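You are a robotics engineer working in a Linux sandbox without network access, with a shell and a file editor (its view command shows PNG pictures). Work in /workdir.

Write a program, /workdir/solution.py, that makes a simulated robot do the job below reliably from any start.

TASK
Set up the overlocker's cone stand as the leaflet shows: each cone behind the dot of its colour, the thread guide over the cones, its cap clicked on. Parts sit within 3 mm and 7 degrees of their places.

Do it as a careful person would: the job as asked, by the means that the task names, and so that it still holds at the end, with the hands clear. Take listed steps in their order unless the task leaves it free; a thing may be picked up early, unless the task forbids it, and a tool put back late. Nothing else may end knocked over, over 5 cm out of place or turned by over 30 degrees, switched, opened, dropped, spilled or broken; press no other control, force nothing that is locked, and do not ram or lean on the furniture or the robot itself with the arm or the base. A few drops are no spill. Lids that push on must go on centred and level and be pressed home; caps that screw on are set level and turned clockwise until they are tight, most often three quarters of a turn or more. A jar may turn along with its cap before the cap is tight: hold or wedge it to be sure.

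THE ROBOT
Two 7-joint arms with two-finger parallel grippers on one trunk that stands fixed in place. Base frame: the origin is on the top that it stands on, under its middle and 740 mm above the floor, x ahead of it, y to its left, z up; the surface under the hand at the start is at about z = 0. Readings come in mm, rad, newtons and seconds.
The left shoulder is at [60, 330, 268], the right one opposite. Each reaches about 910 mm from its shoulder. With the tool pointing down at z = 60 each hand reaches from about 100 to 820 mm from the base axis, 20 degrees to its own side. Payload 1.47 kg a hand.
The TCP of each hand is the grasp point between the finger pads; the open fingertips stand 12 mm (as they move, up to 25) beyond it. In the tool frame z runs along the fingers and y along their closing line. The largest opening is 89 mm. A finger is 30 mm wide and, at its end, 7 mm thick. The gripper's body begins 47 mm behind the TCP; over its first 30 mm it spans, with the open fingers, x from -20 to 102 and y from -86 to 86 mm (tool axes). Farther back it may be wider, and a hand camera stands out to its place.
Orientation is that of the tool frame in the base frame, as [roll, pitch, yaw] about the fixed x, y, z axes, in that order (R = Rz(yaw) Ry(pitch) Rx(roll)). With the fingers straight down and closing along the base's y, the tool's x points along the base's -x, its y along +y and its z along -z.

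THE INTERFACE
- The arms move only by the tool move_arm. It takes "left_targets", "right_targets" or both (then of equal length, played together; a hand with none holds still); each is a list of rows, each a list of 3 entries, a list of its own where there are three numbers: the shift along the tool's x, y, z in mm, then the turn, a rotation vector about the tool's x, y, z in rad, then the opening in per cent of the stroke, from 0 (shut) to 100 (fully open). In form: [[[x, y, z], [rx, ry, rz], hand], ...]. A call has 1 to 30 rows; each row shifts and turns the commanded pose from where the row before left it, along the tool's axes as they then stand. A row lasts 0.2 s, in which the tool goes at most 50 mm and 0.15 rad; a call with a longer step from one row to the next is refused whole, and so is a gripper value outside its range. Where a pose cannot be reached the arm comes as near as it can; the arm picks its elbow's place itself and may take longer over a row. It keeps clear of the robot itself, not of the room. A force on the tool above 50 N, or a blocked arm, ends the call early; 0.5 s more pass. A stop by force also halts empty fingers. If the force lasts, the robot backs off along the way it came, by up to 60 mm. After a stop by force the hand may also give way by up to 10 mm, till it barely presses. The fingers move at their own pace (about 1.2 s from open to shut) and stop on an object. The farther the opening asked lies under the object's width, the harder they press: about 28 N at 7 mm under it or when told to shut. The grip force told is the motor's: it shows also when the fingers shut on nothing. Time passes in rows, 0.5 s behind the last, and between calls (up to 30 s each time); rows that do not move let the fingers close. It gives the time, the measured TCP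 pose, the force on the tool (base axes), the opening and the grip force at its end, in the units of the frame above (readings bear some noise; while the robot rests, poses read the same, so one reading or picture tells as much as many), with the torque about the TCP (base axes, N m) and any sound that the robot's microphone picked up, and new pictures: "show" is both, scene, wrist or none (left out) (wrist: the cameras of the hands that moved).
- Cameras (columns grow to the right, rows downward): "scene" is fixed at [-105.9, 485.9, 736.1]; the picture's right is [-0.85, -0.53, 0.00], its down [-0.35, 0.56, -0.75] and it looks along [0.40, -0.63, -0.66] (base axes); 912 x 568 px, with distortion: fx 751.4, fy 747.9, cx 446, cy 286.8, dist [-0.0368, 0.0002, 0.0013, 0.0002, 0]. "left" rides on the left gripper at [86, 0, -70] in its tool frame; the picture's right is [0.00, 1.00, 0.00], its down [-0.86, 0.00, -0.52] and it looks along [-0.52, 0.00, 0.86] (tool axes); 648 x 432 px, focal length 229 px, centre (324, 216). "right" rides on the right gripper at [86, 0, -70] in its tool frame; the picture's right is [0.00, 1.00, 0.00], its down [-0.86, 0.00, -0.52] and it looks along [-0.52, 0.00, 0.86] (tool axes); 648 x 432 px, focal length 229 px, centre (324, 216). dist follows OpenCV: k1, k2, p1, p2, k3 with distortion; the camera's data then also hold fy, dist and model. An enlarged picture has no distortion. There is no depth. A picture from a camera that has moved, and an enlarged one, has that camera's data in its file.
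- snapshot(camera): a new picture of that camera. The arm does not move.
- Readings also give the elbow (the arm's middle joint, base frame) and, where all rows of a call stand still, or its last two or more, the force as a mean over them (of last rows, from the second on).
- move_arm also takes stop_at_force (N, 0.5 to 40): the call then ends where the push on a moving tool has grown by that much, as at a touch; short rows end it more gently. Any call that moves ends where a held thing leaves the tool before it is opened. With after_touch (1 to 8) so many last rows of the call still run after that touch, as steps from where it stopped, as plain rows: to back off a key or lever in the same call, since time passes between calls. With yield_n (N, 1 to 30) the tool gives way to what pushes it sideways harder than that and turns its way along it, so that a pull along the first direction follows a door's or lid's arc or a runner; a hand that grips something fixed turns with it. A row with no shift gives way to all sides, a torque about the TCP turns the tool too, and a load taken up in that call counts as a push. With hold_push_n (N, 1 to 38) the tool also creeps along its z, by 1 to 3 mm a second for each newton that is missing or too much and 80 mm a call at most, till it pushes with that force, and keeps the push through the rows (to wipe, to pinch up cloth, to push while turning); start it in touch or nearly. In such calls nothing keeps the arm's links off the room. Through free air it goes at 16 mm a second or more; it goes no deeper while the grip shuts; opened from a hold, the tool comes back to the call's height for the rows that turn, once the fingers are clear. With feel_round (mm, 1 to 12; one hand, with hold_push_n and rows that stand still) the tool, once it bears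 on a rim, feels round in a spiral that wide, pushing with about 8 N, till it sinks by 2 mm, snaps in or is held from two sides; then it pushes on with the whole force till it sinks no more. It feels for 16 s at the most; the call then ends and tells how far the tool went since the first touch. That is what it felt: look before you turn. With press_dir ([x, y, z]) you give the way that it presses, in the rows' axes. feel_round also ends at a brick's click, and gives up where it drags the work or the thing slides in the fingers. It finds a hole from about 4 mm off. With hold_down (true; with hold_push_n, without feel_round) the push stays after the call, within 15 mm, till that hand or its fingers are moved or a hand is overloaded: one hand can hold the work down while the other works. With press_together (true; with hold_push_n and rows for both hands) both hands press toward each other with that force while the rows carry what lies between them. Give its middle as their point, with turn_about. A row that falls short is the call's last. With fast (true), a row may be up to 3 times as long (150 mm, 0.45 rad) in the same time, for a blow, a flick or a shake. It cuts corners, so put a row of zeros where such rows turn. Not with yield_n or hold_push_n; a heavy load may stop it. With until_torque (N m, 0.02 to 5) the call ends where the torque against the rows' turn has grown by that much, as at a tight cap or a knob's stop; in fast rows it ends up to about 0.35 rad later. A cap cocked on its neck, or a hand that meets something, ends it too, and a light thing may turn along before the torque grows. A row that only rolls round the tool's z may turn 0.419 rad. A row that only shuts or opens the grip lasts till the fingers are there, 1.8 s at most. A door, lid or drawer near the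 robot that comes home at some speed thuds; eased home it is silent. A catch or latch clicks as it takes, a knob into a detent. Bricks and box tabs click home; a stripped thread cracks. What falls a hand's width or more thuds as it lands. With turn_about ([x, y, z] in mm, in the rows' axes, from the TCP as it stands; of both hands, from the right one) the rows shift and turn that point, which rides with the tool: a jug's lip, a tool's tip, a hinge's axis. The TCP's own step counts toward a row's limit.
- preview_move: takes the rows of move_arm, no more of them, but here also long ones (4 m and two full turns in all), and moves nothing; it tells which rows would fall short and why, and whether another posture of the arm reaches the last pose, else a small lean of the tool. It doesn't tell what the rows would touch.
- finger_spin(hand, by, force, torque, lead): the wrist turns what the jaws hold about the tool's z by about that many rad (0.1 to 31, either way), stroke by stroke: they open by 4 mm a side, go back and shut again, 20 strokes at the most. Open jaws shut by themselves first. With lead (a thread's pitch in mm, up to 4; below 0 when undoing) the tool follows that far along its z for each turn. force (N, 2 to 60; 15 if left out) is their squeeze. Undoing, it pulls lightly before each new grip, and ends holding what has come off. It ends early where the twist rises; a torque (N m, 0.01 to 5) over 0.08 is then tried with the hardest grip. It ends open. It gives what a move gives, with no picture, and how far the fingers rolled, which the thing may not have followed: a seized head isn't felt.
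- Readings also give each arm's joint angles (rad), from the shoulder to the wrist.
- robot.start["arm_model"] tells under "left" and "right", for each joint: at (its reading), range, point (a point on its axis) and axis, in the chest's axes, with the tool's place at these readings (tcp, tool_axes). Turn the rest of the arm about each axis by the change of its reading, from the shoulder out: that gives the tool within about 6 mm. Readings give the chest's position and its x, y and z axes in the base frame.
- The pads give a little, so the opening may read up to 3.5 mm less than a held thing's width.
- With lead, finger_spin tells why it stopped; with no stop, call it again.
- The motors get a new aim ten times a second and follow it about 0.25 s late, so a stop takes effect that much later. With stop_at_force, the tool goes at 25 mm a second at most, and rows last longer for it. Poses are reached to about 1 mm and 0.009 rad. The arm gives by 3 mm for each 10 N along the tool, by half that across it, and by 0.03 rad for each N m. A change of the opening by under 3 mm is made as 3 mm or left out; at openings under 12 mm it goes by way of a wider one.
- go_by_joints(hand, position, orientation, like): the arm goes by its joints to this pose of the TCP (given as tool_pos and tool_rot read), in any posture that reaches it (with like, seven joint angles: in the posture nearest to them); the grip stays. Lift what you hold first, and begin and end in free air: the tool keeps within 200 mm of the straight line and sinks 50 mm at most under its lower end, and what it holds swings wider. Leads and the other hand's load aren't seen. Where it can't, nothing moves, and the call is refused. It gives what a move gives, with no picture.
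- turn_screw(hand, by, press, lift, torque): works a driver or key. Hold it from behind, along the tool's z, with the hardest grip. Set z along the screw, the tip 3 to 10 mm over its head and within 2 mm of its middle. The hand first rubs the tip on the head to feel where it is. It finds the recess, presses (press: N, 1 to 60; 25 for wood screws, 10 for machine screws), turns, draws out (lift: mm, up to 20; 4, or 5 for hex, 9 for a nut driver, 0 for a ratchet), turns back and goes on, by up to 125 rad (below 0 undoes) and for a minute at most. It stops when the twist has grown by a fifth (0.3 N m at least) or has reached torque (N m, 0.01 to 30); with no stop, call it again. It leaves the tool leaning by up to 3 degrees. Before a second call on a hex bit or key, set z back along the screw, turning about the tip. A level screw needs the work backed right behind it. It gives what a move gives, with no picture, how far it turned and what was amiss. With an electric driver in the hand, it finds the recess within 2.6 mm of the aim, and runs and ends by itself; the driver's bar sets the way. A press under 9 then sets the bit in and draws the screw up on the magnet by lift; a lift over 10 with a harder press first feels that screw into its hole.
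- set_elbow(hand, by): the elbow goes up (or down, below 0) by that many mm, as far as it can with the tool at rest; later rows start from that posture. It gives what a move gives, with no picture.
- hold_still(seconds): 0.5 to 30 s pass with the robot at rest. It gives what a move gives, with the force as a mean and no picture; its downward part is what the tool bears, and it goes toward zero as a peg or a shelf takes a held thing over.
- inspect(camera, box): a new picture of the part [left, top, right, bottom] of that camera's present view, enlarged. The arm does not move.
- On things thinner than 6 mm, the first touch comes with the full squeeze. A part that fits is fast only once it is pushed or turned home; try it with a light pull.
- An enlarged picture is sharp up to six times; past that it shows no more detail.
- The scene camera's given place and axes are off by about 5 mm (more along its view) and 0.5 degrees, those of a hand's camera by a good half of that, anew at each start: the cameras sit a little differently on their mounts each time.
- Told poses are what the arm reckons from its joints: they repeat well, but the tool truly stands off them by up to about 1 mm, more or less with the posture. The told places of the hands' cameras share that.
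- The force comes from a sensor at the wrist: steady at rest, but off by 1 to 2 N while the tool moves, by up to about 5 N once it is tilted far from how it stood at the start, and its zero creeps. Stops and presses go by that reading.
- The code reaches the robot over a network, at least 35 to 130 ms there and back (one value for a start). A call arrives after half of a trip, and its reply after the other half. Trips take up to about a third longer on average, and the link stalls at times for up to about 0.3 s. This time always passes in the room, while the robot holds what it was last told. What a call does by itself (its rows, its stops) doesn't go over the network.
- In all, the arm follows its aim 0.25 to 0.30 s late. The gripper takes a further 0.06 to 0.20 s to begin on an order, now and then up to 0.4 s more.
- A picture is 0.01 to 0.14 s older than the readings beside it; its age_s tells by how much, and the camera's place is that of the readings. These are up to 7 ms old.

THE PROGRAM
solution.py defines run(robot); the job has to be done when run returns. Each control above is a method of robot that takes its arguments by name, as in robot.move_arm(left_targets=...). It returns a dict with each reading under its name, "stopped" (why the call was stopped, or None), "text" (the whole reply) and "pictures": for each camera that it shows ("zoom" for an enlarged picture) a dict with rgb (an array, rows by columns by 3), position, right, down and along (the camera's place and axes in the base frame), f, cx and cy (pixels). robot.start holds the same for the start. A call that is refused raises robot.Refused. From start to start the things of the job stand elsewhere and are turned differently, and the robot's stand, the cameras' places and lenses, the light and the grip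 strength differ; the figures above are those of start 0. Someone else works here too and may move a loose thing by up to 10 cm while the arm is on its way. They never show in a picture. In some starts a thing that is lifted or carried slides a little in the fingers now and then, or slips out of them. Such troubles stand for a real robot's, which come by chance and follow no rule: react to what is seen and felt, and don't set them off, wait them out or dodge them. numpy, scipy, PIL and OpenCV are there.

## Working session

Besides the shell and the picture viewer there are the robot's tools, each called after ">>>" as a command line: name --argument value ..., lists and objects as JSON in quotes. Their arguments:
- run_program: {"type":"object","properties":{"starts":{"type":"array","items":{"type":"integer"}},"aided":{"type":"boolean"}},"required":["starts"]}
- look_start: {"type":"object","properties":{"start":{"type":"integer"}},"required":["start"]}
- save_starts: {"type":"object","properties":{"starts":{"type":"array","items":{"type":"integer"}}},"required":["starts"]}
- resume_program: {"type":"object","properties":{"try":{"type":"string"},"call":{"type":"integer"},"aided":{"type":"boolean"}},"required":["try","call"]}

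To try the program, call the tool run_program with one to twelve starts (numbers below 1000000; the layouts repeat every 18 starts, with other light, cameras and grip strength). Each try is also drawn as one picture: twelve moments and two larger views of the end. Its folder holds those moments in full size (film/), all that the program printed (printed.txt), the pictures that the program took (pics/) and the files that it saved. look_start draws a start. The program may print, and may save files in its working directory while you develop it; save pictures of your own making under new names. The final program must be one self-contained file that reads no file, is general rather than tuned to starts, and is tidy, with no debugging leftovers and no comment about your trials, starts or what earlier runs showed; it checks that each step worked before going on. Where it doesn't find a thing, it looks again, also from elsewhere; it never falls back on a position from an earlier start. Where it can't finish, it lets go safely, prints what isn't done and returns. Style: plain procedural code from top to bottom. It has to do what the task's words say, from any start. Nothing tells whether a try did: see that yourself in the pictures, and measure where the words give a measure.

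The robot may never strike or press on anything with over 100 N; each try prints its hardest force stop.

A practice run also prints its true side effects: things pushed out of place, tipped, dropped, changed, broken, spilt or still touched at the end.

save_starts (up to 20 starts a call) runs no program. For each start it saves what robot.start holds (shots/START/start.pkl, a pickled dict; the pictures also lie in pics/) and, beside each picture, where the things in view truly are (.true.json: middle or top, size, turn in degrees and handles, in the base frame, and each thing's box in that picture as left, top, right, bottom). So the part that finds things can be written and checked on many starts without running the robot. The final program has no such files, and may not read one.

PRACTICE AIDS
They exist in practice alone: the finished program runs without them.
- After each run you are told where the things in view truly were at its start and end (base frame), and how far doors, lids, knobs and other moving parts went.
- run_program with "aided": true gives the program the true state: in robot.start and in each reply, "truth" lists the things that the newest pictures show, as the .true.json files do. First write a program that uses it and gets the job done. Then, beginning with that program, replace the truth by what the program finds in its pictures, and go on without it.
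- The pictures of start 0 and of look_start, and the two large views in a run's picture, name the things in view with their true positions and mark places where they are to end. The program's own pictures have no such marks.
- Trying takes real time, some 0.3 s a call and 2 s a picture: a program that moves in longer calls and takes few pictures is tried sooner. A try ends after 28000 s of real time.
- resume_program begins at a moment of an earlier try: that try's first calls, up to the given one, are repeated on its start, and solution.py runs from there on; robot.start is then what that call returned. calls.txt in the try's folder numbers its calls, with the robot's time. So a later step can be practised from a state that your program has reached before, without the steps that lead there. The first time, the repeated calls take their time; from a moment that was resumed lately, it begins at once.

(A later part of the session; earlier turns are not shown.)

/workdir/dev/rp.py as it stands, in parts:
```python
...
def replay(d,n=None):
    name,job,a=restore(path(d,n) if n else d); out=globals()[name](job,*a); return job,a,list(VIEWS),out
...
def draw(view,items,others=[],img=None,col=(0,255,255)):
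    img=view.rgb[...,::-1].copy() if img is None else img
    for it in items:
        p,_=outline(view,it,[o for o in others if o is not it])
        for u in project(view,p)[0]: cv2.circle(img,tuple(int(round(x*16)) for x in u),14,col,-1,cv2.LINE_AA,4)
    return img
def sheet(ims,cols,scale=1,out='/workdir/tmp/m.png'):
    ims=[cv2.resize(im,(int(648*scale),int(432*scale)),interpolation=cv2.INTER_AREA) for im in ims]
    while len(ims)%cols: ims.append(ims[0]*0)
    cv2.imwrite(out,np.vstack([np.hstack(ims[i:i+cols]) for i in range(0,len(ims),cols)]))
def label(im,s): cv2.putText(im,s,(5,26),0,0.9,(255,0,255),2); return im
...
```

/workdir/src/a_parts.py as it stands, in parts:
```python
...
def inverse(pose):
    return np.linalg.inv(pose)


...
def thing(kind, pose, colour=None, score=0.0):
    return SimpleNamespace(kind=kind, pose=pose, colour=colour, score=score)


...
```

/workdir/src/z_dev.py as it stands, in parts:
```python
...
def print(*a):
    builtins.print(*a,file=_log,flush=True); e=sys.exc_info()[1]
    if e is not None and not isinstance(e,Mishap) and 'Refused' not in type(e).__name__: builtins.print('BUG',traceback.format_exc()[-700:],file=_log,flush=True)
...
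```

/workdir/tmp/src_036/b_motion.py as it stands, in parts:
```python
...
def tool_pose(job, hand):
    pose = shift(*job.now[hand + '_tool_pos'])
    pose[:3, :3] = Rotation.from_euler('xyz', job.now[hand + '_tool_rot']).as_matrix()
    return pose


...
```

```bash
cd /workdir; sed -n 298,326p src/c3_look.py; sed -n 1,32p src/d_plan.py; cat src/z_dev.py src/z_rec.py
```

```text
        fit(views, job.plate, beside(job, job.plate) + [held], seat, (2, 2, 0.1, 0, 0, 0.002), (5, 5, 0))
        for item in job.fitted.values():
            item.pose = job.plate.pose @ inverse(before) @ item.pose
        if base:
            fit_pin(job, views, base, slot, beside(job, base) + [held])
    else:
        views = [look_closely(job, hand, np.vstack([mouth, mouth - [0, 0, 35]]), 14)]
        if kind == 'cap':
            guide = job.fitted['guide', 0]
            fit_guide(job, views, guide, beside(job, guide) + [held])
        else:
            fit(views, base, beside(job, base) + [held], base.pose @ shift(z=10), (1.5, 1.5, 0.1, 0.015, 0.015, 0.01), (7, 7, 0))
    job.seat = seat_of(job, kind, slot)


def sits(job, hand, placed, slot):
    """Whether a part that was let go shows in its place; its pose is then the measured one."""
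    play = 8 if placed.kind == 'guide' else 3
    if placed.kind == 'guide':
        placed.pose = change_in(placed.pose, SAG) @ placed.pose
    seat = middle(placed)
    views = [look_closely(job, hand, head(placed), 10 + play)]
    if placed.kind == 'pin':
        fit_pin(job, views, placed, slot, beside(job, placed))
    elif placed.kind == 'guide':
        fit_guide(job, views, placed, beside(job, placed))
    else:
        placed.score = fit(views, placed, beside(job, placed), placed.pose, (0.75, 0.75, 0.2, 0.015, 0.015, 0.01), (3, 3, 0))
    return placed.score > (0.38 if placed.kind == 'guide' else 0.48) and np.linalg.norm(middle(placed) - seat) < play + 1


# ---------------------------------------------------------------- choosing how to take and place a part

POST = np.vstack([disc(1, z) for z in range(0, 331, 30)])


def take_stock(job):
    """Gathers the points that the hands keep clear of."""
    job.skins = [(item, moved(item.pose, SKINS[item.kind])) for item in job.things + job.built if item.kind != 'mat']
    job.tallest = max([points[:, 2].max() for _, points in job.skins] + [150.0])


def obstacles(job, hand, pose, without):
    """The points of everything near a pose, and those of what the robot stands on."""
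    points = np.vstack([points for item, points in job.skins if item is not without] + [job.clutter])
    sizes = {'left': 125, 'right': 125, 'trunk': 75, hand: 62}
    bases = np.vstack([POST * [size, size, 1] + [*FEET[name], 0] for name, size in sizes.items()])
    return [group[np.linalg.norm(group[:, :2] - pose[:2, 3], axis=1) < 300] for group in (points, bases)]


def hand_clearances(tool, opening, tip, points):
    """The gaps between the points and the hand's pieces, each taken with all that lies behind it."""
    half = opening / 2
    # lowest x, highest x, half width in y, front z
    pieces = np.array([[-15, 15, half + 8, tip], [-15, 15, half + 15, tip - 8], [-18, 18, half + 28, -15],
                       [-18, 18, half + 44, -35], [-22, 102, 50, -47], [-56, 102, 55, -77]]).T[:, :, None]
    x, y, z = moved(inverse(tool), points).T
    outside = np.maximum([np.maximum(pieces[0] - x, x - pieces[1]), np.abs(y) - pieces[2], z - pieces[3]], 0)
    return np.linalg.norm(outside, axis=0).min(axis=1, initial=100)




# ---- dev wrapper
import builtins,traceback,time
_log=open('log.txt','w')
np.set_printoptions(precision=1,suppress=True,linewidth=200)
import sys
def print(*a):
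    builtins.print(*a,file=_log,flush=True); e=sys.exc_info()[1]
    if e is not None and not isinstance(e,Mishap) and 'Refused' not in type(e).__name__: builtins.print('BUG',traceback.format_exc()[-700:],file=_log,flush=True)
class _Limit(BaseException): pass
_KNOWN=('time','text','pictures','truth','arm_model','stopped','head pan, tilt')
class _Spy:
    def __init__(s,r): s.r=r; s.n=0; s.start=r.start; s.Refused=r.Refused
    def __getattr__(s,name):
        def f(**k):
            s.n+=1; h=k.get('hand') or k.get('camera') or ('left' if 'left_targets' in k else 'right')
            try: r=getattr(s.r,name)(**k)
            except s.r.Refused as e: _REP.append(None); print('#%d REFUSED'%s.n,name,str(e)[:200],np.array(k.get('position',0))); raise
            _REP.append(_pack(r))
            if name=='preview_move':
                if 'every row' not in r['text']: print('#%d preview'%s.n,r['text'][:250])
            elif name not in('snapshot','inspect','hold_still'):
                ex={a:b for a,b in r.items() if not a.startswith(('left_','right_','chest','right joints','left joints','stopped in')) and a not in _KNOWN}
                opt={a:b for a,b in k.items() if a in('stop_at_force','hold_push_n','feel_round','yield_n')}
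                print('   #%d %.0fs %s %s'%(s.n,r['time'],h[0],'J' if name=='go_by_joints' else 'm'),np.array(r[h+'_tool_pos']),'F',np.array(r[h+'_contact_force']),'w',r[h+'_grip_width'],r[h+'_gripper_force'],list(opt.values()) or '',np.array(r[h+'_joint angles']) if name=='go_by_joints' else '',(r['stopped'] or '')[:90].replace('the force on the tool changed by as much as was asked','touch'),ex or '')
            return r
        return f
_run,_take,_fit,_carry=run,take,fit_part,carry
def take(job,plan):
    print(' take',_d(plan.item),plan.hand,'cost %.0f'%plan.cost,'flip',plan.take.flipped,'put' if plan.put else 'stop %s L%.1f'%(plan.stop[:3,3],lean(plan.stop)),'toollean %.2f pitch %.2f'%(np.pi-lean(plan.take.tool),np.arctan2(-plan.grip[0,2],-plan.grip[2,2])),'ENDS'*int(abs(plan.grip[2,1])>.9))
    return _take(job,plan)
_DROPS=set(); _GD=[0]; _drag=drag_out
def drag_out(job,item): print(' DRAG',_d(item)); r=_drag(job,item); print(' dragged',r); return r
def carry(job,plan,pose):
    key=(plan.item.kind,sum(k==plan.item.kind for k,_ in job.fitted))
    for mode in ('way','seat'):
      if key+(mode,) in _DROPS and plan.put:
        _DROPS.discard(key+(mode,)); hand=plan.hand; goal=raised(job,plan.put.tool,hang_of(plan.grip))
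        if mode=='way':
            k=_RNG.integers(-1,4) if key[0]!='guide' else -1
            try:
                if k>=0: swing(job,hand,arc(hand,job.aim[hand],goal,plan.take.flipped,5)[k],plan.take.flipped)
            except Mishap: pass
            d=unit((goal[:3,3]-job.aim[hand][:3,3])*[1,1,0])*_RNG.uniform(20,90)*(k>=0)+[*_RNG.normal(0,4,2),5]; st=45
            if key[0]=='guide':
                _GD[0]+=1
                if _GD[0]<2: _DROPS.add(key+(mode,))
                job.held=None; job.opening[hand]=_RNG.uniform(21.3,22.2); v=_RNG.normal(0,3,3)*[1,1,0]+[0,0,1]
                try: job.now=job.robot.move_arm(**{hand+'_targets':[[v.tolist(),[0,0,0],job.opening[hand]/STROKE*100]]*4})
                except Exception as e: print(e)
                job.aim[hand]=tool_pose(job,hand); d=[0,0,5]
        else:
            _carry(job,plan,pose); line(job,hand,shift(*_RNG.normal(0,9,2),-15)@job.aim[hand]); d=[*_RNG.normal(0,2,2),0]; st=.7
        job.held=None; job.opening[hand]=HANDLING[key[0]].wide
        try: line(job,hand,shift(*d)@job.aim[hand]@turn(0,*_RNG.normal(0,.05,2)),step=st)
        except Mishap: pass
        job.held=plan; print('INJECTED DROP',key,mode,job.aim[hand][:3,3]); raise Mishap('it slipped out of the fingers')
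    return _carry(job,plan,pose)
_adv=advance; _TP=[0]; LIMIT=450
def advance(job,slot):
    if job.now['time']-_TP[0]>LIMIT: raise _Limit('DEV TIME LIMIT')
    return _adv(job,slot)
def fit_part(job,kind,slot):
    _TP[0]=job.now['time']
    print('==',kind,slot,'real %.0f cpu %.0f'%(time.time()-_T0,time.process_time()))
    if not INJECT: return _fit(job,kind,slot)
    need={'cone':'holder','holder':'felt','cap':'guide'}.get(kind,RESTS_ON[kind])
    if need!='plate' and (need,slot) not in job.fitted: print('SKIPPED',kind,slot); return True
    try: ok=_fit(job,kind,slot)
    except _Limit: ok=False; print('CRASH',traceback.format_exc()[-400:])
    if not ok: print('FAILED',kind,slot); stand_clear(job); job.held=None
    return True
def run(robot):
    global _RNG
    _RNG=np.random.default_rng(int(robot.start['pictures']['left']['rgb'].sum()))
    if INJECT: _DROPS.update(INJECT(_RNG))
    try: _run(_Spy(robot))
    except _Limit: print('CRASH limit')
INJECT=None


# ---- dev recording
import pickle,time,copy
_REP=[]; _N=[0]; _T0=time.time()
def _pack(r):
    r=dict(r)
    if r.get('pictures'): r['pictures']={k:dict(p,rgb=cv2.imencode('.png',p['rgb'],[cv2.IMWRITE_PNG_COMPRESSION,1])[1]) for k,p in r['pictures'].items()}
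    return r
def _state(job):
    s=SimpleNamespace(**{k:v for k,v in vars(job).items() if k not in('robot','skins','lenses','now')})
    s.now={k:v for k,v in job.now.items() if k!='pictures'}
    s.lenses={h:SimpleNamespace(f=v.f,centre=v.centre,on_tool=v.on_tool,rgb=np.zeros((432,648,0))) for h,v in job.lenses.items()}
    return s
def _d(it): return '%s%s(%.0f,%.0f,%.0f)%s s%.2f'%(it.kind,'/'+it.colour[0] if it.colour else '',*middle(it),' L%.2f'%lean(it.pose) if lean(it.pose)>.06 else '',it.score)
def _rv(T): return (Rotation.from_matrix(T[:3,:3]).as_rotvec()*100).round(1)
def _recorded(name):
    f=globals()[name]
    def g(job,*a):
        _N[0]+=1; n=_N[0]; before=pickle.dumps((_state(job),a)); _REP.clear(); old=list(job.things); t0=time.process_time()
        g0=a[0].grip if name=='measure_grip' else None; s0=job.seat; p0=a[1].pose if name in('measure_loose','sits') else None
        out=None
        try: out=f(job,*a); return out
        finally:
            pickle.dump(dict(name=name,before=before,replies=list(_REP),start=_pack(job.robot.start) if name=='get_bearings' else None),open('v%03d_%s.pkl'%(n,name),'wb'))
            if name=='measure_grip': d=inverse(g0)@a[0].grip; m='d %s r %s s%.2f'%(d[:3,3],_rv(d),_S[0])
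            elif name=='measure_seat': d=inverse(s0)@seat_of(job,a[0].item.kind,a[1]); m='d %s r %s s%s'%(d[:3,3],_rv(d),['%.2f'%s for s in _S[::-1][:2]])
            elif p0 is not None: d=inverse(p0)@a[1].pose; m='%s d %s r %s %s'%(_d(a[1]),d[:3,3],_rv(d),out)
            else: m=' '.join(['-'+_d(i) for i in old if not any(i is j for j in job.things)]+['+'+_d(i) for i in job.things if not any(i is j for j in old)])
            if name in('measure_loose','sits','measure_grip','look_around','survey'):
                T=[t for r in _REP if r for t in (r.get('truth') or [])]; w=job.wanted
                T={tuple(t['centre']):t for t in T if _NAME[w[0]] in t['name'] and (not w[1] or w[1] in t['name'])}
                it=a[1] if p0 is not None else thing(w[0],tool_pose(job,a[0].hand)@inverse(a[0].grip)) if name=='measure_grip' else None
                if it and T:
                    c=moved(it.pose,(CORNERS[it.kind].min(axis=0)+CORNERS[it.kind].max(axis=0))/2); t=min(T.values(),key=lambda t:np.linalg.norm(c-t['centre']))
                    m+=' ERR %s tilt %.0f/%s'%(c-t['centre'],np.degrees(lean(it.pose)),t['tilt'])
                    if name=='sits': m+=' TRUE %s'%(list(map(int,t['centre'])),)
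                elif T: m+=' TRUE '+' '.join('%s/%s'%(tuple(map(int,k)),t['tilt']) for k,t in T.items() if not any(b.kind==w[0] and np.linalg.norm(middle(b)[:2]-k[:2])<8 for b in job.built))
            if name=='get_bearings': m+=' BUILT '+' '.join(_d(i) for i in job.built)+' %s %s'%(getattr(job,'dots',''),{h:M[:3,3] for h,M in job.mounts.items()})
            print('  v%03d %s [%.0fs] %s'%(n,name,time.process_time()-t0,m)); _S.clear()
    globals()[name]=g
_NAME={'pin':'spool pin','felt':'felt','holder':'holder','cone':'overlock cone','thick mast':'thick','thin mast':'thin','guide':'guide','cap':'cap'}
_S=[]; _fit0=fit
def fit(*a,**k):
    s=_fit0(*a,**k); _S.append(s); return s
for _n in 'get_bearings survey look_around look_again measure_loose measure_grip measure_seat sits'.split(): _recorded(_n)
```

```bash
cd /workdir; grep -v 'REFUSED' runs/038_start178/log.txt | sed -n '/== cone 3/,$p' | cut -c1-200 | head -90
```

```text
== cone 3 real 980 cpu 84
 take cone/y(407,208,60) s0.62 left cost 4 flip False put toollean 0.01 pitch -0.00 
   #464 662s l J [406.6 208.  253.1] F [ 0.1  0.3 -0.6] w 66.0 0.0  [ 0.3 -0.4  0.   2.3  0.   1.2  1.9]  
  v083 look_again [0s] 
   #467 663s l m [406.5 207.9 193.9] F [ 0.4  0.3 -0.4] w 66.0 0.0    
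  v084 measure_loose [0s] cone/y(408,208,60) s0.78 d [ 0.   0.6 -0.1] r [ 0.2  0.4 -0. ] True ERR [-0.4  0.1 -0. ] tilt 0/0
   #469 665s l m [406.7 208.4 155.6] F [-0.1  0.1 -0.4] w 66.0 0.0    
   #470 667s l m [407.2 207.8 107.8] F [ 0.3 -0.1 -0.3] w 66.0 0.1 [6]   
   #471 669s l m [407.5 207.7 108.1] F [ 0.5  0.  -0.1] w 45.6 26.1    
   #473 673s l m [406.9 207.7 136.4] F [-0.2  0.6 -1.1] w 45.6 26.0 [12]   
   #475 674s l m [407.2 208.2 327.9] F [-0.1  0.2 -1. ] w 45.6 26.3    
   #476 676s l J [257.1  63.5 327.4] F [ 0.4  0.2 -1. ] w 45.6 25.8  [ 0.9 -0.5  0.   2.2  0.   1.4  2.1]  
   #477 677s l m [258.5  63.8 296.9] F [ 0.2  0.1 -1. ] w 45.6 25.9    
  v085 measure_grip [0s] d [ 1.1  0.8 -1.8] r [ 0.2  0.3 -0. ] s0.71 ERR [-0.8 -1.  -1.9] tilt 0/0
  v086 measure_seat [0s] d [ 0.4 -1.4 -0. ] r [0. 0. 0.] s['0.79']
   #480 679s l m [259.4  63.5 219.9] F [ 0.   0.3 -0.3] w 45.6 26.3    
   #481 682s l m [259.6  63.6 200.1] F [ 0.1  0.3 -1.1] w 45.6 25.9 [5]   
   #482 685s l m [258.3  63.7 146.3] F [-0.1  0.2 -0.9] w 45.6 26.8 [5]   
   #483 687s l m [259.2  63.3 139.7] F [-0.3  0.4  1.2] w 45.6 25.8 [5]  stopped in row 7 (left hand): touch; the c 
  v087 measure_grip [0s] d [-0.3  0.1  0.3] r [ 0.  -0.3 -0. ] s0.77 ERR [-1.1 -1.  -1.8] tilt 0/1
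  v088 measure_seat [0s] d [-0.6  0.6 -0.1] r [-0.   0.  -0.1] s['0.73']
   #486 688s l m [259.1  64.2 140. ] F [ 0.2  0.3 -0.3] w 66.0 0.0    
   #487 689s l m [258.6  63.7 217.7] F [-0.1  0.1  0.1] w 66.0 0.0    
  v089 sits [0s] cone/y(258,63,92) s0.80 d [ 1.5 -0.5  0. ] r [-0.7 -0.9 -0. ] True ERR [ 0.1 -1.7 -0.5] tilt 0/0 TRUE [258, 65, 97]
   #490 690s l m [258.6  64.4 253.4] F [ 0.1  0.  -0.3] w 66.0 0.1    
== thick mast 0 real 1022 cpu 85
 take thick mast(407,114,76) s0.52 left cost 3 flip False put toollean 0.01 pitch -0.00 
   #491 691s l J [407.2 114.2 253.3] F [ 0.4  0.1 -0.4] w 66.0 0.0  [ 0.5 -0.2  0.   2.2 -0.   1.2  2.1]  
  v090 look_again [0s] 
   #494 693s l m [406.4 114.  248.4] F [ 0.2  0.3 -0.5] w 40.1 0.1    
  v091 measure_loose [0s] thick mast(407,115,77) s0.79 d [-0.6  1.2  0.2] r [ 0.1  0.5 -2.2] True
   #496 694s l m [406.2 115.1 209.8] F [ 0.2  0.  -0.8] w 40.1 0.0    
   #497 696s l m [406.4 115.  170.8] F [0.1 0.4 0. ] w 40.1 0.1 [6]   
   #498 698s l m [406.4 115.  170.9] F [ 0.2  0.4 -0.1] w 18.0 26.8    
   #500 701s l m [406.1 114.8 198.9] F [-0.1  0.2 -1.1] w 18.0 27.3 [12]   
   #502 703s l m [405.4 115.1 390.9] F [ 0.3 -0.3 -1.3] w 18.0 27.5    
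   #503 705s l J [307.3 -51.  369.3] F [ 0.3  0.5 -0.9] w 18.0 27.1  [ 0.9 -0.1  0.1  1.7  0.   1.5  1. ]  
   #504 706s l m [308.  -51.5 268.9] F [ 0.1  0.4 -0.9] w 18.0 26.9    
  v092 measure_grip [0s] d [-0.6  0.1 -7.8] r [ 0.1 -1.6  0. ] s0.44
  v093 measure_seat [0s] d [-0.1  0.1  0. ] r [ 0.   0.  -0.1] s['0.78']
   #507 708s l m [307.7 -50.9 233.1] F [-0.2  0.3  0.6] w 18.0 27.1    
  v094 measure_grip [0s] d [ -0.4   0.3 -13.8] r [ 0.1 -0.2  0. ] s0.66
  v095 measure_seat [0s] d [ 0.2 -0.  -0. ] r [ 0.   0.  -0.1] s['0.78']
   #510 709s l m [307.  -51.1 237.9] F [ 0.1  0.3 -1.1] w 18.0 27.0    
   #511 711s l m [307.6 -51.4 233.3] F [ 0.1  0.1 -0.2] w 18.0 27.2 [5]  stopped in row 7 (left hand): touch; the c 
   #512 712s l m [308.1 -52.6 232.9] F [-0.3  1.1  8.7] w 18.0 27.0 [9, 2]   
   #513 713s l m [306.8 -51.6 241. ] F [ 0.   0.3 -1.1] w 18.0 26.7    
   #514 714s l m [305.2 -50.9 238.5] F [ 0.   0.  -1.1] w 18.0 26.7    
   #515 716s l m [305.6 -51.6 233.2] F [0.1 0.5 0. ] w 18.0 26.8 [5]  stopped in row 7 (left hand): touch; the c 
   #516 718s l m [305.6 -52.3 233.1] F [0.  0.4 7.4] w 18.0 26.8 [9, 2]   
   #517 718s l m [304.8 -51.2 241.6] F [ 0.2  0.5 -1.2] w 18.0 26.4    
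   #518 719s l m [309.7 -51.3 237.8] F [ 0.   0.3 -1. ] w 18.0 27.0    
   #519 721s l m [310.  -51.7 232.8] F [0.2 0.3 0. ] w 18.0 26.7 [5]  stopped in row 5 (left hand): touch; the c 
   #520 722s l m [310.1 -52.5 232.9] F [0.3 1.5 9. ] w 18.0 26.7 [9, 2]   
   #521 723s l m [309.1 -51.4 241. ] F [-0.1  0.3 -1. ] w 18.0 27.0    
   #522 724s l m [306.3 -49.5 238.2] F [ 0.1  0.  -1. ] w 18.0 27.0    
   #523 726s l m [306.4 -50.  233.1] F [-0.1  0.1  0.1] w 18.0 26.8 [5]  stopped in row 7 (left hand): touch; the c 
   #524 728s l m [306.6 -50.9 233. ] F [0.1 0.  7.4] w 18.0 26.8 [9, 2]   
   #525 728s l m [305.9 -49.1 241.4] F [ 0.2  0.3 -1. ] w 18.0 26.7    
   #526 729s l m [308.7 -53.6 238.3] F [ 0.   0.3 -1.2] w 18.0 26.9    
   #527 731s l m [308.5 -54.  232.9] F [0.1 0.5 0. ] w 18.0 27.1 [5]  stopped in row 7 (left hand): touch; the c 
   #528 733s l m [309.9 -54.6 232.6] F [0.7 1.4 8.6] w 18.0 26.8 [9, 2]   
   #529 734s l m [308.4 -53.7 240.8] F [ 0.   0.3 -1.3] w 18.0 26.9    
   #530 735s l m [305.7 -53.2 239.3] F [ 0.4  0.1 -1. ] w 18.0 27.5    
   #531 737s l m [306.5 -53.6 233. ] F [0.2 0.3 0.3] w 18.0 26.9 [5]  stopped in row 8 (left hand): touch; the c 
   #532 738s l m [306.3 -54.3 232.9] F [0.1 1.5 9.3] w 18.0 26.5 [9, 2]   
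   #533 739s l m [305.5 -53.3 240.9] F [ 0.2  0.2 -1.1] w 18.0 26.5    
   #534 740s l m [308.5 -49.  238. ] F [ 0.2  0.2 -1. ] w 18.0 27.3    
   #535 742s l m [308.9 -49.5 233.1] F [ 0.3  0.5 -0.1] w 18.0 27.2 [5]  stopped in row 7 (left hand): touch; the c 
   #536 744s l m [309.3 -50.9 232.8] F [-0.2 -0.2  7.3] w 18.0 26.5 [9, 2]   
   #537 744s l m [308.3 -49.2 241.1] F [ 0.4  0.8 -1.2] w 18.0 26.8    
   #538 745s l m [308.6 -49.3 287.3] F [ 0.   0.4 -1.1] w 18.0 27.2    
   #539 746s l m [307.7 -51.4 291.4] F [-0.2  0.4 -1.3] w 18.0 27.0    
  v096 measure_grip [0s] d [0. 0. 0.] r [ 0.  0. -0.] s0.32
  v097 measure_seat [0s] d [-0.  -0.3 -0. ] r [0. 0. 0.] s['0.79']
   #542 748s l m [307.2 -51.5 245.9] F [ 0.3  0.5 -1. ] w 18.0 26.7    
  v098 measure_grip [0s] d [ 5.9  0.1 -0.5] r [ -1.4 -15.8   0.3] s0.37
  v099 measure_seat [0s] d [0.1 0.4 0. ] r [-0.  0. -0.] s['0.78']
   #545 749s l m [313.3 -51.3 238.9] F [ 0.1  0.  -1.3] w 18.0 26.6    
   #546 752s l m [313.3 -51.8 220.4] F [ 0.2  0.1 -1. ] w 18.0 27.3 [5]   
   #547 754s l m [313.5 -52.1 211.8] F [0.6 0.3 0.3] w 18.0 26.8 [5]  stopped in row 3 (left hand): touch; the c 
   #548 755s l m [313.9 -52.8 211.4] F [1.4 0.7 9.2] w 18.0 26.6 [10, 2]   
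   #549 756s l m [313.  -52.3 211.2] F [ 0.5  0.2 -0.3] w 18.0 26.8 [5]  stopped in row 2 (left hand): touch; the c 
   #550 758s l m [313.3 -52.3 210.4] F [1.7 0.9 9.5] w 18.0 26.8 [10, 2]   
   #551 759s l m [314.5 -53.  210. ] F [0.1 0.7 0.4] w 18.0 26.6 [5]  stopped in row 1 (left hand): touch; the c 
   #552 760s l m [315.4 -54.  209.6] F [2.  1.4 8.9] w 18.0 27.0 [10, 2]   
   #553 762s l m [317.  -54.6 208.6] F [-0.1  0.7  0.2] w 18.4 26.5 [5]  stopped in row 4 (left hand): touch; the c 
   #554 763s l m [318.3 -55.9 207.9] F [1.8 1.3 8.8] w 18.4 26.9 [10, 2]   
   #555 764s l m [315.6 -55.1 247.9] F [ 0.1  0.4 -1.5] w 18.4 26.9    
thick mast 1: it does not go into its seat
```

```bash
cd /workdir; grep -v 'REFUSED' runs/038_start14/log.txt | sed -n '/== thick mast/,$p' | cut -c1-150 | head -24
```

```text
== thick mast 0 real 1322 cpu 111
 take thick mast(407,65,76) s0.51 left cost 3 flip False put toollean 0.01 pitch -0.00 
   #594 894s l J [404.9  64.5 252.8] F [-0.2  0.5 -0.1] w 65.6 0.0  [ 0.7 -0.1 -0.   2.1 -0.   1.2  2.2]  
  v102 look_again [0s] 
   #597 896s l m [406.2  65.3 248. ] F [-0.1  0.5 -0.1] w 39.7 0.0    
  v103 measure_loose [0s] thick mast(406,67,76) s0.75 d [-0.5  1.6  0. ] r [0.3 0.2 4.5] True
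   #599 898s l m [406.3  65.7 210.2] F [-0.1  0.5  0. ] w 39.7 0.0    
   #600 900s l m [406.2  65.9 169.8] F [-0.1  0.5  0.1] w 39.7 0.0 [6]   
   #601 902s l m [406.2  66.4 170.8] F [-0.1  0.8  0.2] w 18.1 25.6    
   #603 905s l m [405.9  66.5 198.3] F [-0.1  0.6 -1. ] w 18.1 26.2 [12]   
   #605 907s l m [405.7  66.4 390.4] F [-0.1  0.4 -0.8] w 18.1 25.8    
   #606 909s l J [306.4 -99.8 369.6] F [ 0.1  0.7 -0.9] w 18.1 26.1  [ 0.8  0.1  0.2  1.5 -0.   1.5  1.1]  
   #607 911s l m [306.6 -99.2 270.3] F [-0.4  0.5 -0.6] w 18.1 25.6    
  v104 measure_grip [0s] d [0. 0. 0.] r [0. 0. 0.] s0.26
  v105 measure_seat [0s] d [ 0.4  0.6 -0. ] r [-0. -0. -0.] s['0.78']
   #610 912s l m [307.  -98.7 224.4] F [ 0.2  0.5 -0.6] w 18.1 26.1    
  v106 measure_grip [0s] d [0. 0. 0.] r [0. 0. 0.] s0.32
  v107 measure_seat [0s] d [-0.3 -0.2 -0. ] r [-0. -0. -0.] s['0.76']
   #613 914s l m [306.3 -98.7 217.3] F [-0.1  0.4 -0.8] w 18.1 25.7    
   #614 916s l m [306.4 -98.9 213.3] F [0.  0.3 0.4] w 18.1 25.8 [5]  stopped in row 6 (left hand): touch; the c 
   #615 917s l m [307.6 -99.5 213.4] F [0.1 1.1 8.7] w 18.1 25.7 [9, 2]   
   #616 918s l m [306.6 -98.4 221.5] F [ 0.   0.4 -0.9] w 18.1 26.1    
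   #617 919s l m [304.5 -99.6 217.3] F [ 0.1  0.6 -0.8] w 18.1 26.3    
   #618 921s l m [304.  -99.1 213.4] F [-0.1  0.8  0.5] w 18.1 25.3 [5]  stopped in row 6 (left hand): touch; the c 
```

```bash
cd /workdir; cat src/c1_fit.py; cat dev/rp.py
```

```text
# ---------------------------------------------------------------- fitting a shape to pictures

BODIES = {kind: [np.unique(ConvexHull(np.vstack([ring[::1 + len(ring) // 40] for ring in rings])).equations.round(4), axis=0)
                 for rings, _ in shape] for kind, shape in SHAPES.items()}


def project(view, points):
    """The pixels where points show, and how many pixels make a millimetre there."""
    local = (points - view.camera[:3, 3]) @ view.camera[:3, :3]
    scale = view.f / np.maximum(local[..., 2:], 5)
    return local[..., :2] * scale + view.centre, scale[..., 0]


def sample(image, pixels):
    return cv2.remap(image, pixels.astype(np.float32), None, cv2.INTER_LINEAR)


def blot(mask, pixels):
    cv2.fillConvexPoly(mask, cv2.convexHull(pixels.round().astype(np.int32)), 0)


def view_of(job, hand, reply):
    """A hand camera's picture, with where it was taken from and which of it is clear of the hand."""
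    picture = reply['pictures'].get('zoom') or reply['pictures'][hand]
    camera = shift(*picture['position'])
    camera[:3, :3] = np.c_[picture['right'], picture['down'], picture['along']]
    view = SimpleNamespace(hand=hand, camera=camera @ job.mounts[hand], f=picture['f'], rgb=picture['rgb'],
                           centre=np.array([picture['cx'], picture['cy']]) - 0.5, edges={}, tints={},
                           clear=np.pad(np.ones(np.subtract(picture['rgb'].shape[:2], 6), np.float32), 3))
    half = job.now[hand + '_grip_width'] / 2
    finger = np.vstack([oblong(31, 10, fingertips(2 * half) + 1, 0, half + 4.5),
                        oblong(33, 26, -25, 0, half + 12.5), oblong(33, 26, -60, 0, half + 12.5)])
    knuckle = np.vstack([oblong(38, 24, -12, 0, half + 16), oblong(38, half + 30, -60, 0, half / 2 + 35)])
    palm = np.vstack(block(72, 130, -80, -46, -4))
    for corners in (finger, finger * [1, -1, 1], knuckle, knuckle * [1, -1, 1], palm):
        blot(view.clear, project(view, moved(tool_pose(job, hand), corners))[0])
    return view


def is_behind(eye, points, pose, planes):
    """Which of the points a convex body hides from the eye."""
    heights = moved(inverse(pose), np.vstack([eye, points])) @ planes[:, :3].T + planes[:, 3] + 0.25
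    start, end = heights[0], heights[1:]
    crossing = start / (start - end + 1e-9)
    enters = np.where(start > 0, np.where(end > 0, 2, crossing), 0).max(axis=1)
    leaves = np.where((start <= 0) & (end > 0), crossing, 1).min(axis=1)
    return enters < leaves


def in_sight(view, points, items):
    """Which of the points are in the picture and hidden neither by the hand nor by these things."""
    pixels, _ = project(view, points)
    seen = sample(view.clear, pixels[None])[0] > 0.5
    low, high = pixels[seen].min(axis=0, initial=1e6), pixels[seen].max(axis=0, initial=-1e6)
    for item in items:
        covered, _ = project(view, moved(item.pose, CORNERS[item.kind]))
        if (covered.min(axis=0) < high).all() and (covered.max(axis=0) > low).all():
            for planes in BODIES[item.kind]:
                seen[seen] = ~is_behind(view.camera[:3, 3], points[seen], item.pose, planes)
    return seen


def outline(view, item, others):
    """Points on the edges that a thing shows in a picture, and the pixel directions across these edges."""
    lines = []
    for rings, edges in SHAPES[item.kind]:
        corners = np.vstack(rings)
        pixels, _ = project(view, moved(item.pose, corners))
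        lines += [corners[cv2.convexHull(pixels.astype(np.float32), returnPoints=False)[:, 0]]] + edges
    lines = [moved(item.pose, along_edges(line, max(2.5, np.ptp(CORNERS[item.kind]) / 100))) for line in lines]
    starts, ends = np.vstack(lines), np.vstack([np.roll(line, -1, axis=0) for line in lines])
    seen = in_sight(view, (starts + ends) / 2, [item] + others)
    along = unit(project(view, ends[seen])[0] - project(view, starts[seen])[0])
    return (starts + ends)[seen] / 2, along[:, ::-1] * [1, -1]


def edge_strength(view, blur, pixels, across):
    """How clearly, from 0 to 1, the picture changes in the direction `across` at each row of pixels."""
    blur = round(max(1.0, blur))
    if blur not in view.edges:
        smooth = cv2.GaussianBlur(view.rgb + np.float32(12), (0, 0), blur)
        level = cv2.GaussianBlur(smooth, (0, 0), 2 * blur)
        red, green, blue = np.moveaxis((cv2.Sobel(smooth, -1, 1, 0) + 1j * cv2.Sobel(smooth, -1, 0, 1)) / level, 2, 0)
        squares = (0.3 * blur) ** 2 * ((red + green + blue) ** 2 / 9 + 2 * (red - green) ** 2 + 2 * (blue - green) ** 2)
        view.edges[blur] = np.dstack([squares.real, squares.imag]).astype(np.float32)
    doubled = np.c_[across[:, 0] ** 2 - across[:, 1] ** 2, 2 * across[:, 0] * across[:, 1]]
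    step = np.sqrt(np.maximum(0, np.einsum('ijk,ik->ij', sample(view.edges[blur], pixels), doubled)))
    return step / (step + 0.1)


def match_edges(view, item, others, reach):
    """Pairs the thing's outline with the nearest edges of the picture, up to `reach` mm away.

    Gives the points, the normals of the planes through the eye that they should lie in, and the
    weights of these pairs; None where the thing is out of sight.
    """
    points, across = outline(view, item, others)
    if len(points) < 8:
        return None
    pixels, scale = project(view, points)
    steps = np.linspace(-1, 1, 25)
    probes = pixels[:, None] + across[:, None] * (np.maximum(reach * scale, 1.5)[:, None] * steps)[..., None]
    strength = edge_strength(view, np.median(scale) * reach / 7, probes, across)
    peaks = (strength >= np.roll(strength, 1, axis=1)) & (strength >= np.roll(strength, -1, axis=1))
    merit = (strength * peaks * np.exp(-steps ** 2))[:, 1:-1]
    found = probes[np.arange(len(points)), merit.argmax(axis=1) + 1]
    normals = np.c_[across, -np.sum(across * (found - view.centre), axis=1) / view.f] @ view.camera[:3, :3].T
    return SimpleNamespace(view=view, points=points, across=across, normals=normals, weights=merit.max(axis=1),
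                           noise=np.maximum(reach / 4, 0.5 / scale))


def misfit(match, motion):
    """The weighted gaps between matched edges once the thing has moved; wild ones count for little."""
    gaps = np.sum((moved(motion, match.points) - match.view.camera[:3, 3]) * match.normals, axis=1) / match.noise
    return match.weights * gaps / np.sqrt(1 + gaps ** 2 / 2) * np.sqrt(min(1, 60 / len(gaps)))


def change_in(frame, change):
    """The motion in the base frame for a shift and a turn in this frame's axes."""
    return frame @ shift(*change[:3]) @ turn(*change[3:]) @ inverse(frame)


def scan(views, item, others, frame, span):
    """Shifts the thing, by up to `span` along the frame's axes, to where its outline meets most edges."""
    step = max(1.2, max(span) / (8 if min(span) else 12))
    grid = np.stack(np.meshgrid(*[step * np.arange(-(size // step), size // step + 1) for size in span]), axis=-1)
    shifts = grid.reshape(-1, 3) @ frame[:3, :3].T
    score = -0.03 * np.linalg.norm(shifts, axis=1) / max(span)
    for view in views:
        points, across = outline(view, item, others)
        if len(points) >= 8:
            few = slice(None, None, 1 + len(points) // 200)
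            pixels, scale = project(view, points[few, None] + shifts)
            score += edge_strength(view, 0.5 * step * np.median(scale), pixels, across[few]).mean(axis=0)
    item.pose = shift(*shifts[score.argmax()]) @ item.pose


def fit(views, item, others, frame, slack, span=None):
    """Moves the thing so that its outline lies on the pictures' edges. Returns how well it does, 0 to 1.

    `slack` tells how far off the thing's pose is likely to be, as shifts along and turns about the
    axes of `frame`; `span` asks for a wider search first.
    """
    guess = item.pose
    if span:
        scan(views, item, others, frame, span)
    frame = item.pose @ inverse(guess) @ frame
    start, slack, amounts = item.pose, np.array(slack, float), np.zeros(6)
    for reach in (4, 2.5, 2.5, 1.5, 1.0, 0.7):
        matches = [match for view in views for match in [match_edges(view, item, others, reach)] if match]
        if not matches:
            return 0.0
        undo = start @ inverse(item.pose)

        def residuals(amounts):
            motion = change_in(frame, amounts * slack) @ undo
            return np.concatenate([misfit(match, motion) for match in matches] + [amounts])

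        amounts = least_squares(residuals, amounts, method='lm', max_nfev=40).x
        item.pose = change_in(frame, amounts * slack) @ start
    return np.concatenate([match.weights for match in matches]).mean()


def calibrate(job, hand, views):
    """Works out how a camera really sits on its mount, from its pictures of the plate from all round."""
    for span in (18, 5):
        sights = []
        for view in views:
            seen = thing('plate', job.plate.pose)
            if fit([view], seen, [], seen.pose, (5, 5, 10, 0.01, 0.01, 0.01), (span, span, span)) > 0.33:
                sights.append((match_edges(view, seen, [], 1.5), inverse(seen.pose)))

        def poses(amounts):
            return (change_in(np.eye(4), amounts[:6] * (4, 4, 10, 0.006, 0.006, 0.006)),
                    change_in(job.plate.pose, amounts[6:] * (8, 8, 0, 0, 0, 0.03)) @ job.plate.pose)

        def residuals(amounts):
            mount, pose = poses(amounts)
            return np.concatenate([misfit(match, match.view.camera @ inverse(match.view.camera @ mount) @ pose @ undo)
                                   for match, undo in sights] + [amounts])

        mount, job.plate.pose = poses(least_squares(residuals, np.zeros(12)).x)
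        job.mounts[hand] = job.mounts[hand] @ mount
        for view in views:
            view.camera = view.camera @ mount
"""replay harness: job,args,views=replay('runs/021_start48',29)"""
import pickle,glob,os,sys,time,numpy as np,cv2
from types import SimpleNamespace as NS
np.set_printoptions(precision=1,suppress=True,linewidth=200)
for _f in 'a_parts b_motion c1_fit c2_find c3_look d_plan e_job'.split(): exec(compile(open(f'/workdir/src/{_f}.py').read(),_f,'exec'),globals())
class Ref(Exception): pass
def unpack(r):
    if r and r.get('pictures'): r=dict(r,pictures={k:dict(p,rgb=cv2.imdecode(p['rgb'],1)) for k,p in r['pictures'].items()})
    return r
class Fake:
    Refused=Ref
    def __init__(s,R,start): s.R=list(R); s.start=unpack(start)
    def __getattr__(s,name):
        def f(**k):
            r=s.R.pop(0)
            if r is None: raise Ref()
            return unpack(r)
        return f
VIEWS=[]; _vo=view_of
def view_of(*a): v=_vo(*a); VIEWS.append(v); return v
def path(d,n): return glob.glob(f'/workdir/runs/{d}/v{n:03d}_*.pkl')[0]
def restore(f):
    r=pickle.load(open(f,'rb')); job,a=pickle.loads(r['before']); job.robot=Fake(r['replies'],r['start']); VIEWS.clear()
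    if not hasattr(job,'whites'): job.whites={}
    for i in job.built:
        if i.kind=='block': i.kind='low block'
    if job.built: take_stock(job)
    return r['name'],job,a
def replay(d,n=None):
    name,job,a=restore(path(d,n) if n else d); out=globals()[name](job,*a); return job,a,list(VIEWS),out
def pictures(d,n=None):
    """state before the call and its views, without running it"""
    name,job,a=restore(path(d,n) if n else d); V=[]
    for r in job.robot.R:
        if r and r.get('pictures'):
            r=unpack(r); h=min(SHOULDERS,key=lambda h:np.linalg.norm(np.array(job.now[h+'_tool_pos'])-list(r['pictures'].values())[0]['position'])); V.append(_vo(job,h,r))
        elif r and 'left_tool_pos' in r: job.now=r
    return job,a,V
def draw(view,items,others=[],img=None,col=(0,255,255)):
    img=view.rgb[...,::-1].copy() if img is None else img
    for it in items:
        p,_=outline(view,it,[o for o in others if o is not it])
        for u in project(view,p)[0]: cv2.circle(img,tuple(int(round(x*16)) for x in u),14,col,-1,cv2.LINE_AA,4)
    return img
def sheet(ims,cols,scale=1,out='/workdir/tmp/m.png'):
    ims=[cv2.resize(im,(int(648*scale),int(432*scale)),interpolation=cv2.INTER_AREA) for im in ims]
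    while len(ims)%cols: ims.append(ims[0]*0)
    cv2.imwrite(out,np.vstack([np.hstack(ims[i:i+cols]) for i in range(0,len(ims),cols)]))
def label(im,s): cv2.putText(im,s,(5,26),0,0.9,(255,0,255),2); return im
def ds(it): return '%s%s(%.0f,%.0f,%.0f)%s s%.2f'%(it.kind,'/'+it.colour[0] if it.colour else '',*middle(it),' L%.2f'%lean(it.pose) if lean(it.pose)>.06 else '',it.score)
def rv(T): return (Rotation.from_matrix(T[:3,:3]).as_rotvec()*100).round(1)
_restore0=restore
def restore(f):
    name,job,a=_restore0(f); m='/workdir/tmp/mounts_%s.pkl'%f.split('/')[-2]
    if name!='get_bearings' and os.path.exists(m): job.mounts=pickle.load(open(m,'rb'))
    return name,job,a
_restore1=restore
def restore(f):
    name,job,a=_restore1(f)
    if name!='get_bearings' and not getattr(job,'wall',None): job.wall=job.plate.pose[0,3]+481; job.mat.pose=job.plate.pose@shift(75,0,0); job.mat.pose[2,3]=0
    return name,job,a
_restore2=restore
def restore(f):
    name,job,a=_restore2(f)
    if name=='get_bearings': job.wall=np.inf
    return name,job,a
_restore3=restore
def restore(f):
    name,job,a=_restore3(f); m='/workdir/tmp/clutter_%s.pkl'%f.split('/')[-2]
    if name!='get_bearings' and os.path.exists(m): job.clutter=pickle.load(open(m,'rb'))
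    return name,job,a
```

```bash
cd /workdir; export OMP_NUM_THREADS=1 OPENBLAS_NUM_THREADS=1; cat > tmp/a.py <<'E'
exec(open('dev/rp.py').read())
ims=[]
for d,n in (('038_start178',92),('038_start178',94),('038_start178',96),('038_start14',104),('038_start14',106),('038_start14',108)):
    job,a,V,out=replay(d,n); plan=a[0]
    held=thing('thick mast',tool_pose(job,plan.hand)@inverse(plan.grip))
    ims.append(label(draw(V[0],[held]),'%s %d'%(d[4:],n)))
sheet(ims,3,0.8)
E
python3 tmp/a.py; grep -h 'measure_grip' runs/03[3-8]*/log.txt | awk '{print}' | python3 -c "
import sys,re
v=[]
for l in sys.stdin:
    m=re.search(r'd \[([^\]]*)\]',l); x=[float(t) for t in m.group(1).split()]; v.append(x[2])
import numpy as np
v=np.array(v); print(len(v), np.sort(v)[:60])"
```

```text
1180 [-14.7 -13.8 -13.2 -12.6 -12.1 -12.  -11.8 -11.1 -10.8  -9.5  -9.3  -9.2
  -8.4  -8.2  -7.9  -7.8  -7.8  -7.7  -7.7  -7.6  -7.4  -7.3  -7.2  -6.5
  -6.4  -6.3  -6.3  -6.2  -6.   -6.   -6.   -5.9  -5.9  -5.8  -5.6  -5.5
  -5.3  -5.1  -5.   -4.7  -4.7  -4.6  -4.5  -4.5  -4.5  -4.5  -4.4  -4.4
  -4.3  -4.3  -4.2  -4.2  -4.1  -4.1  -4.   -4.   -4.   -4.   -3.9  -3.9]
```

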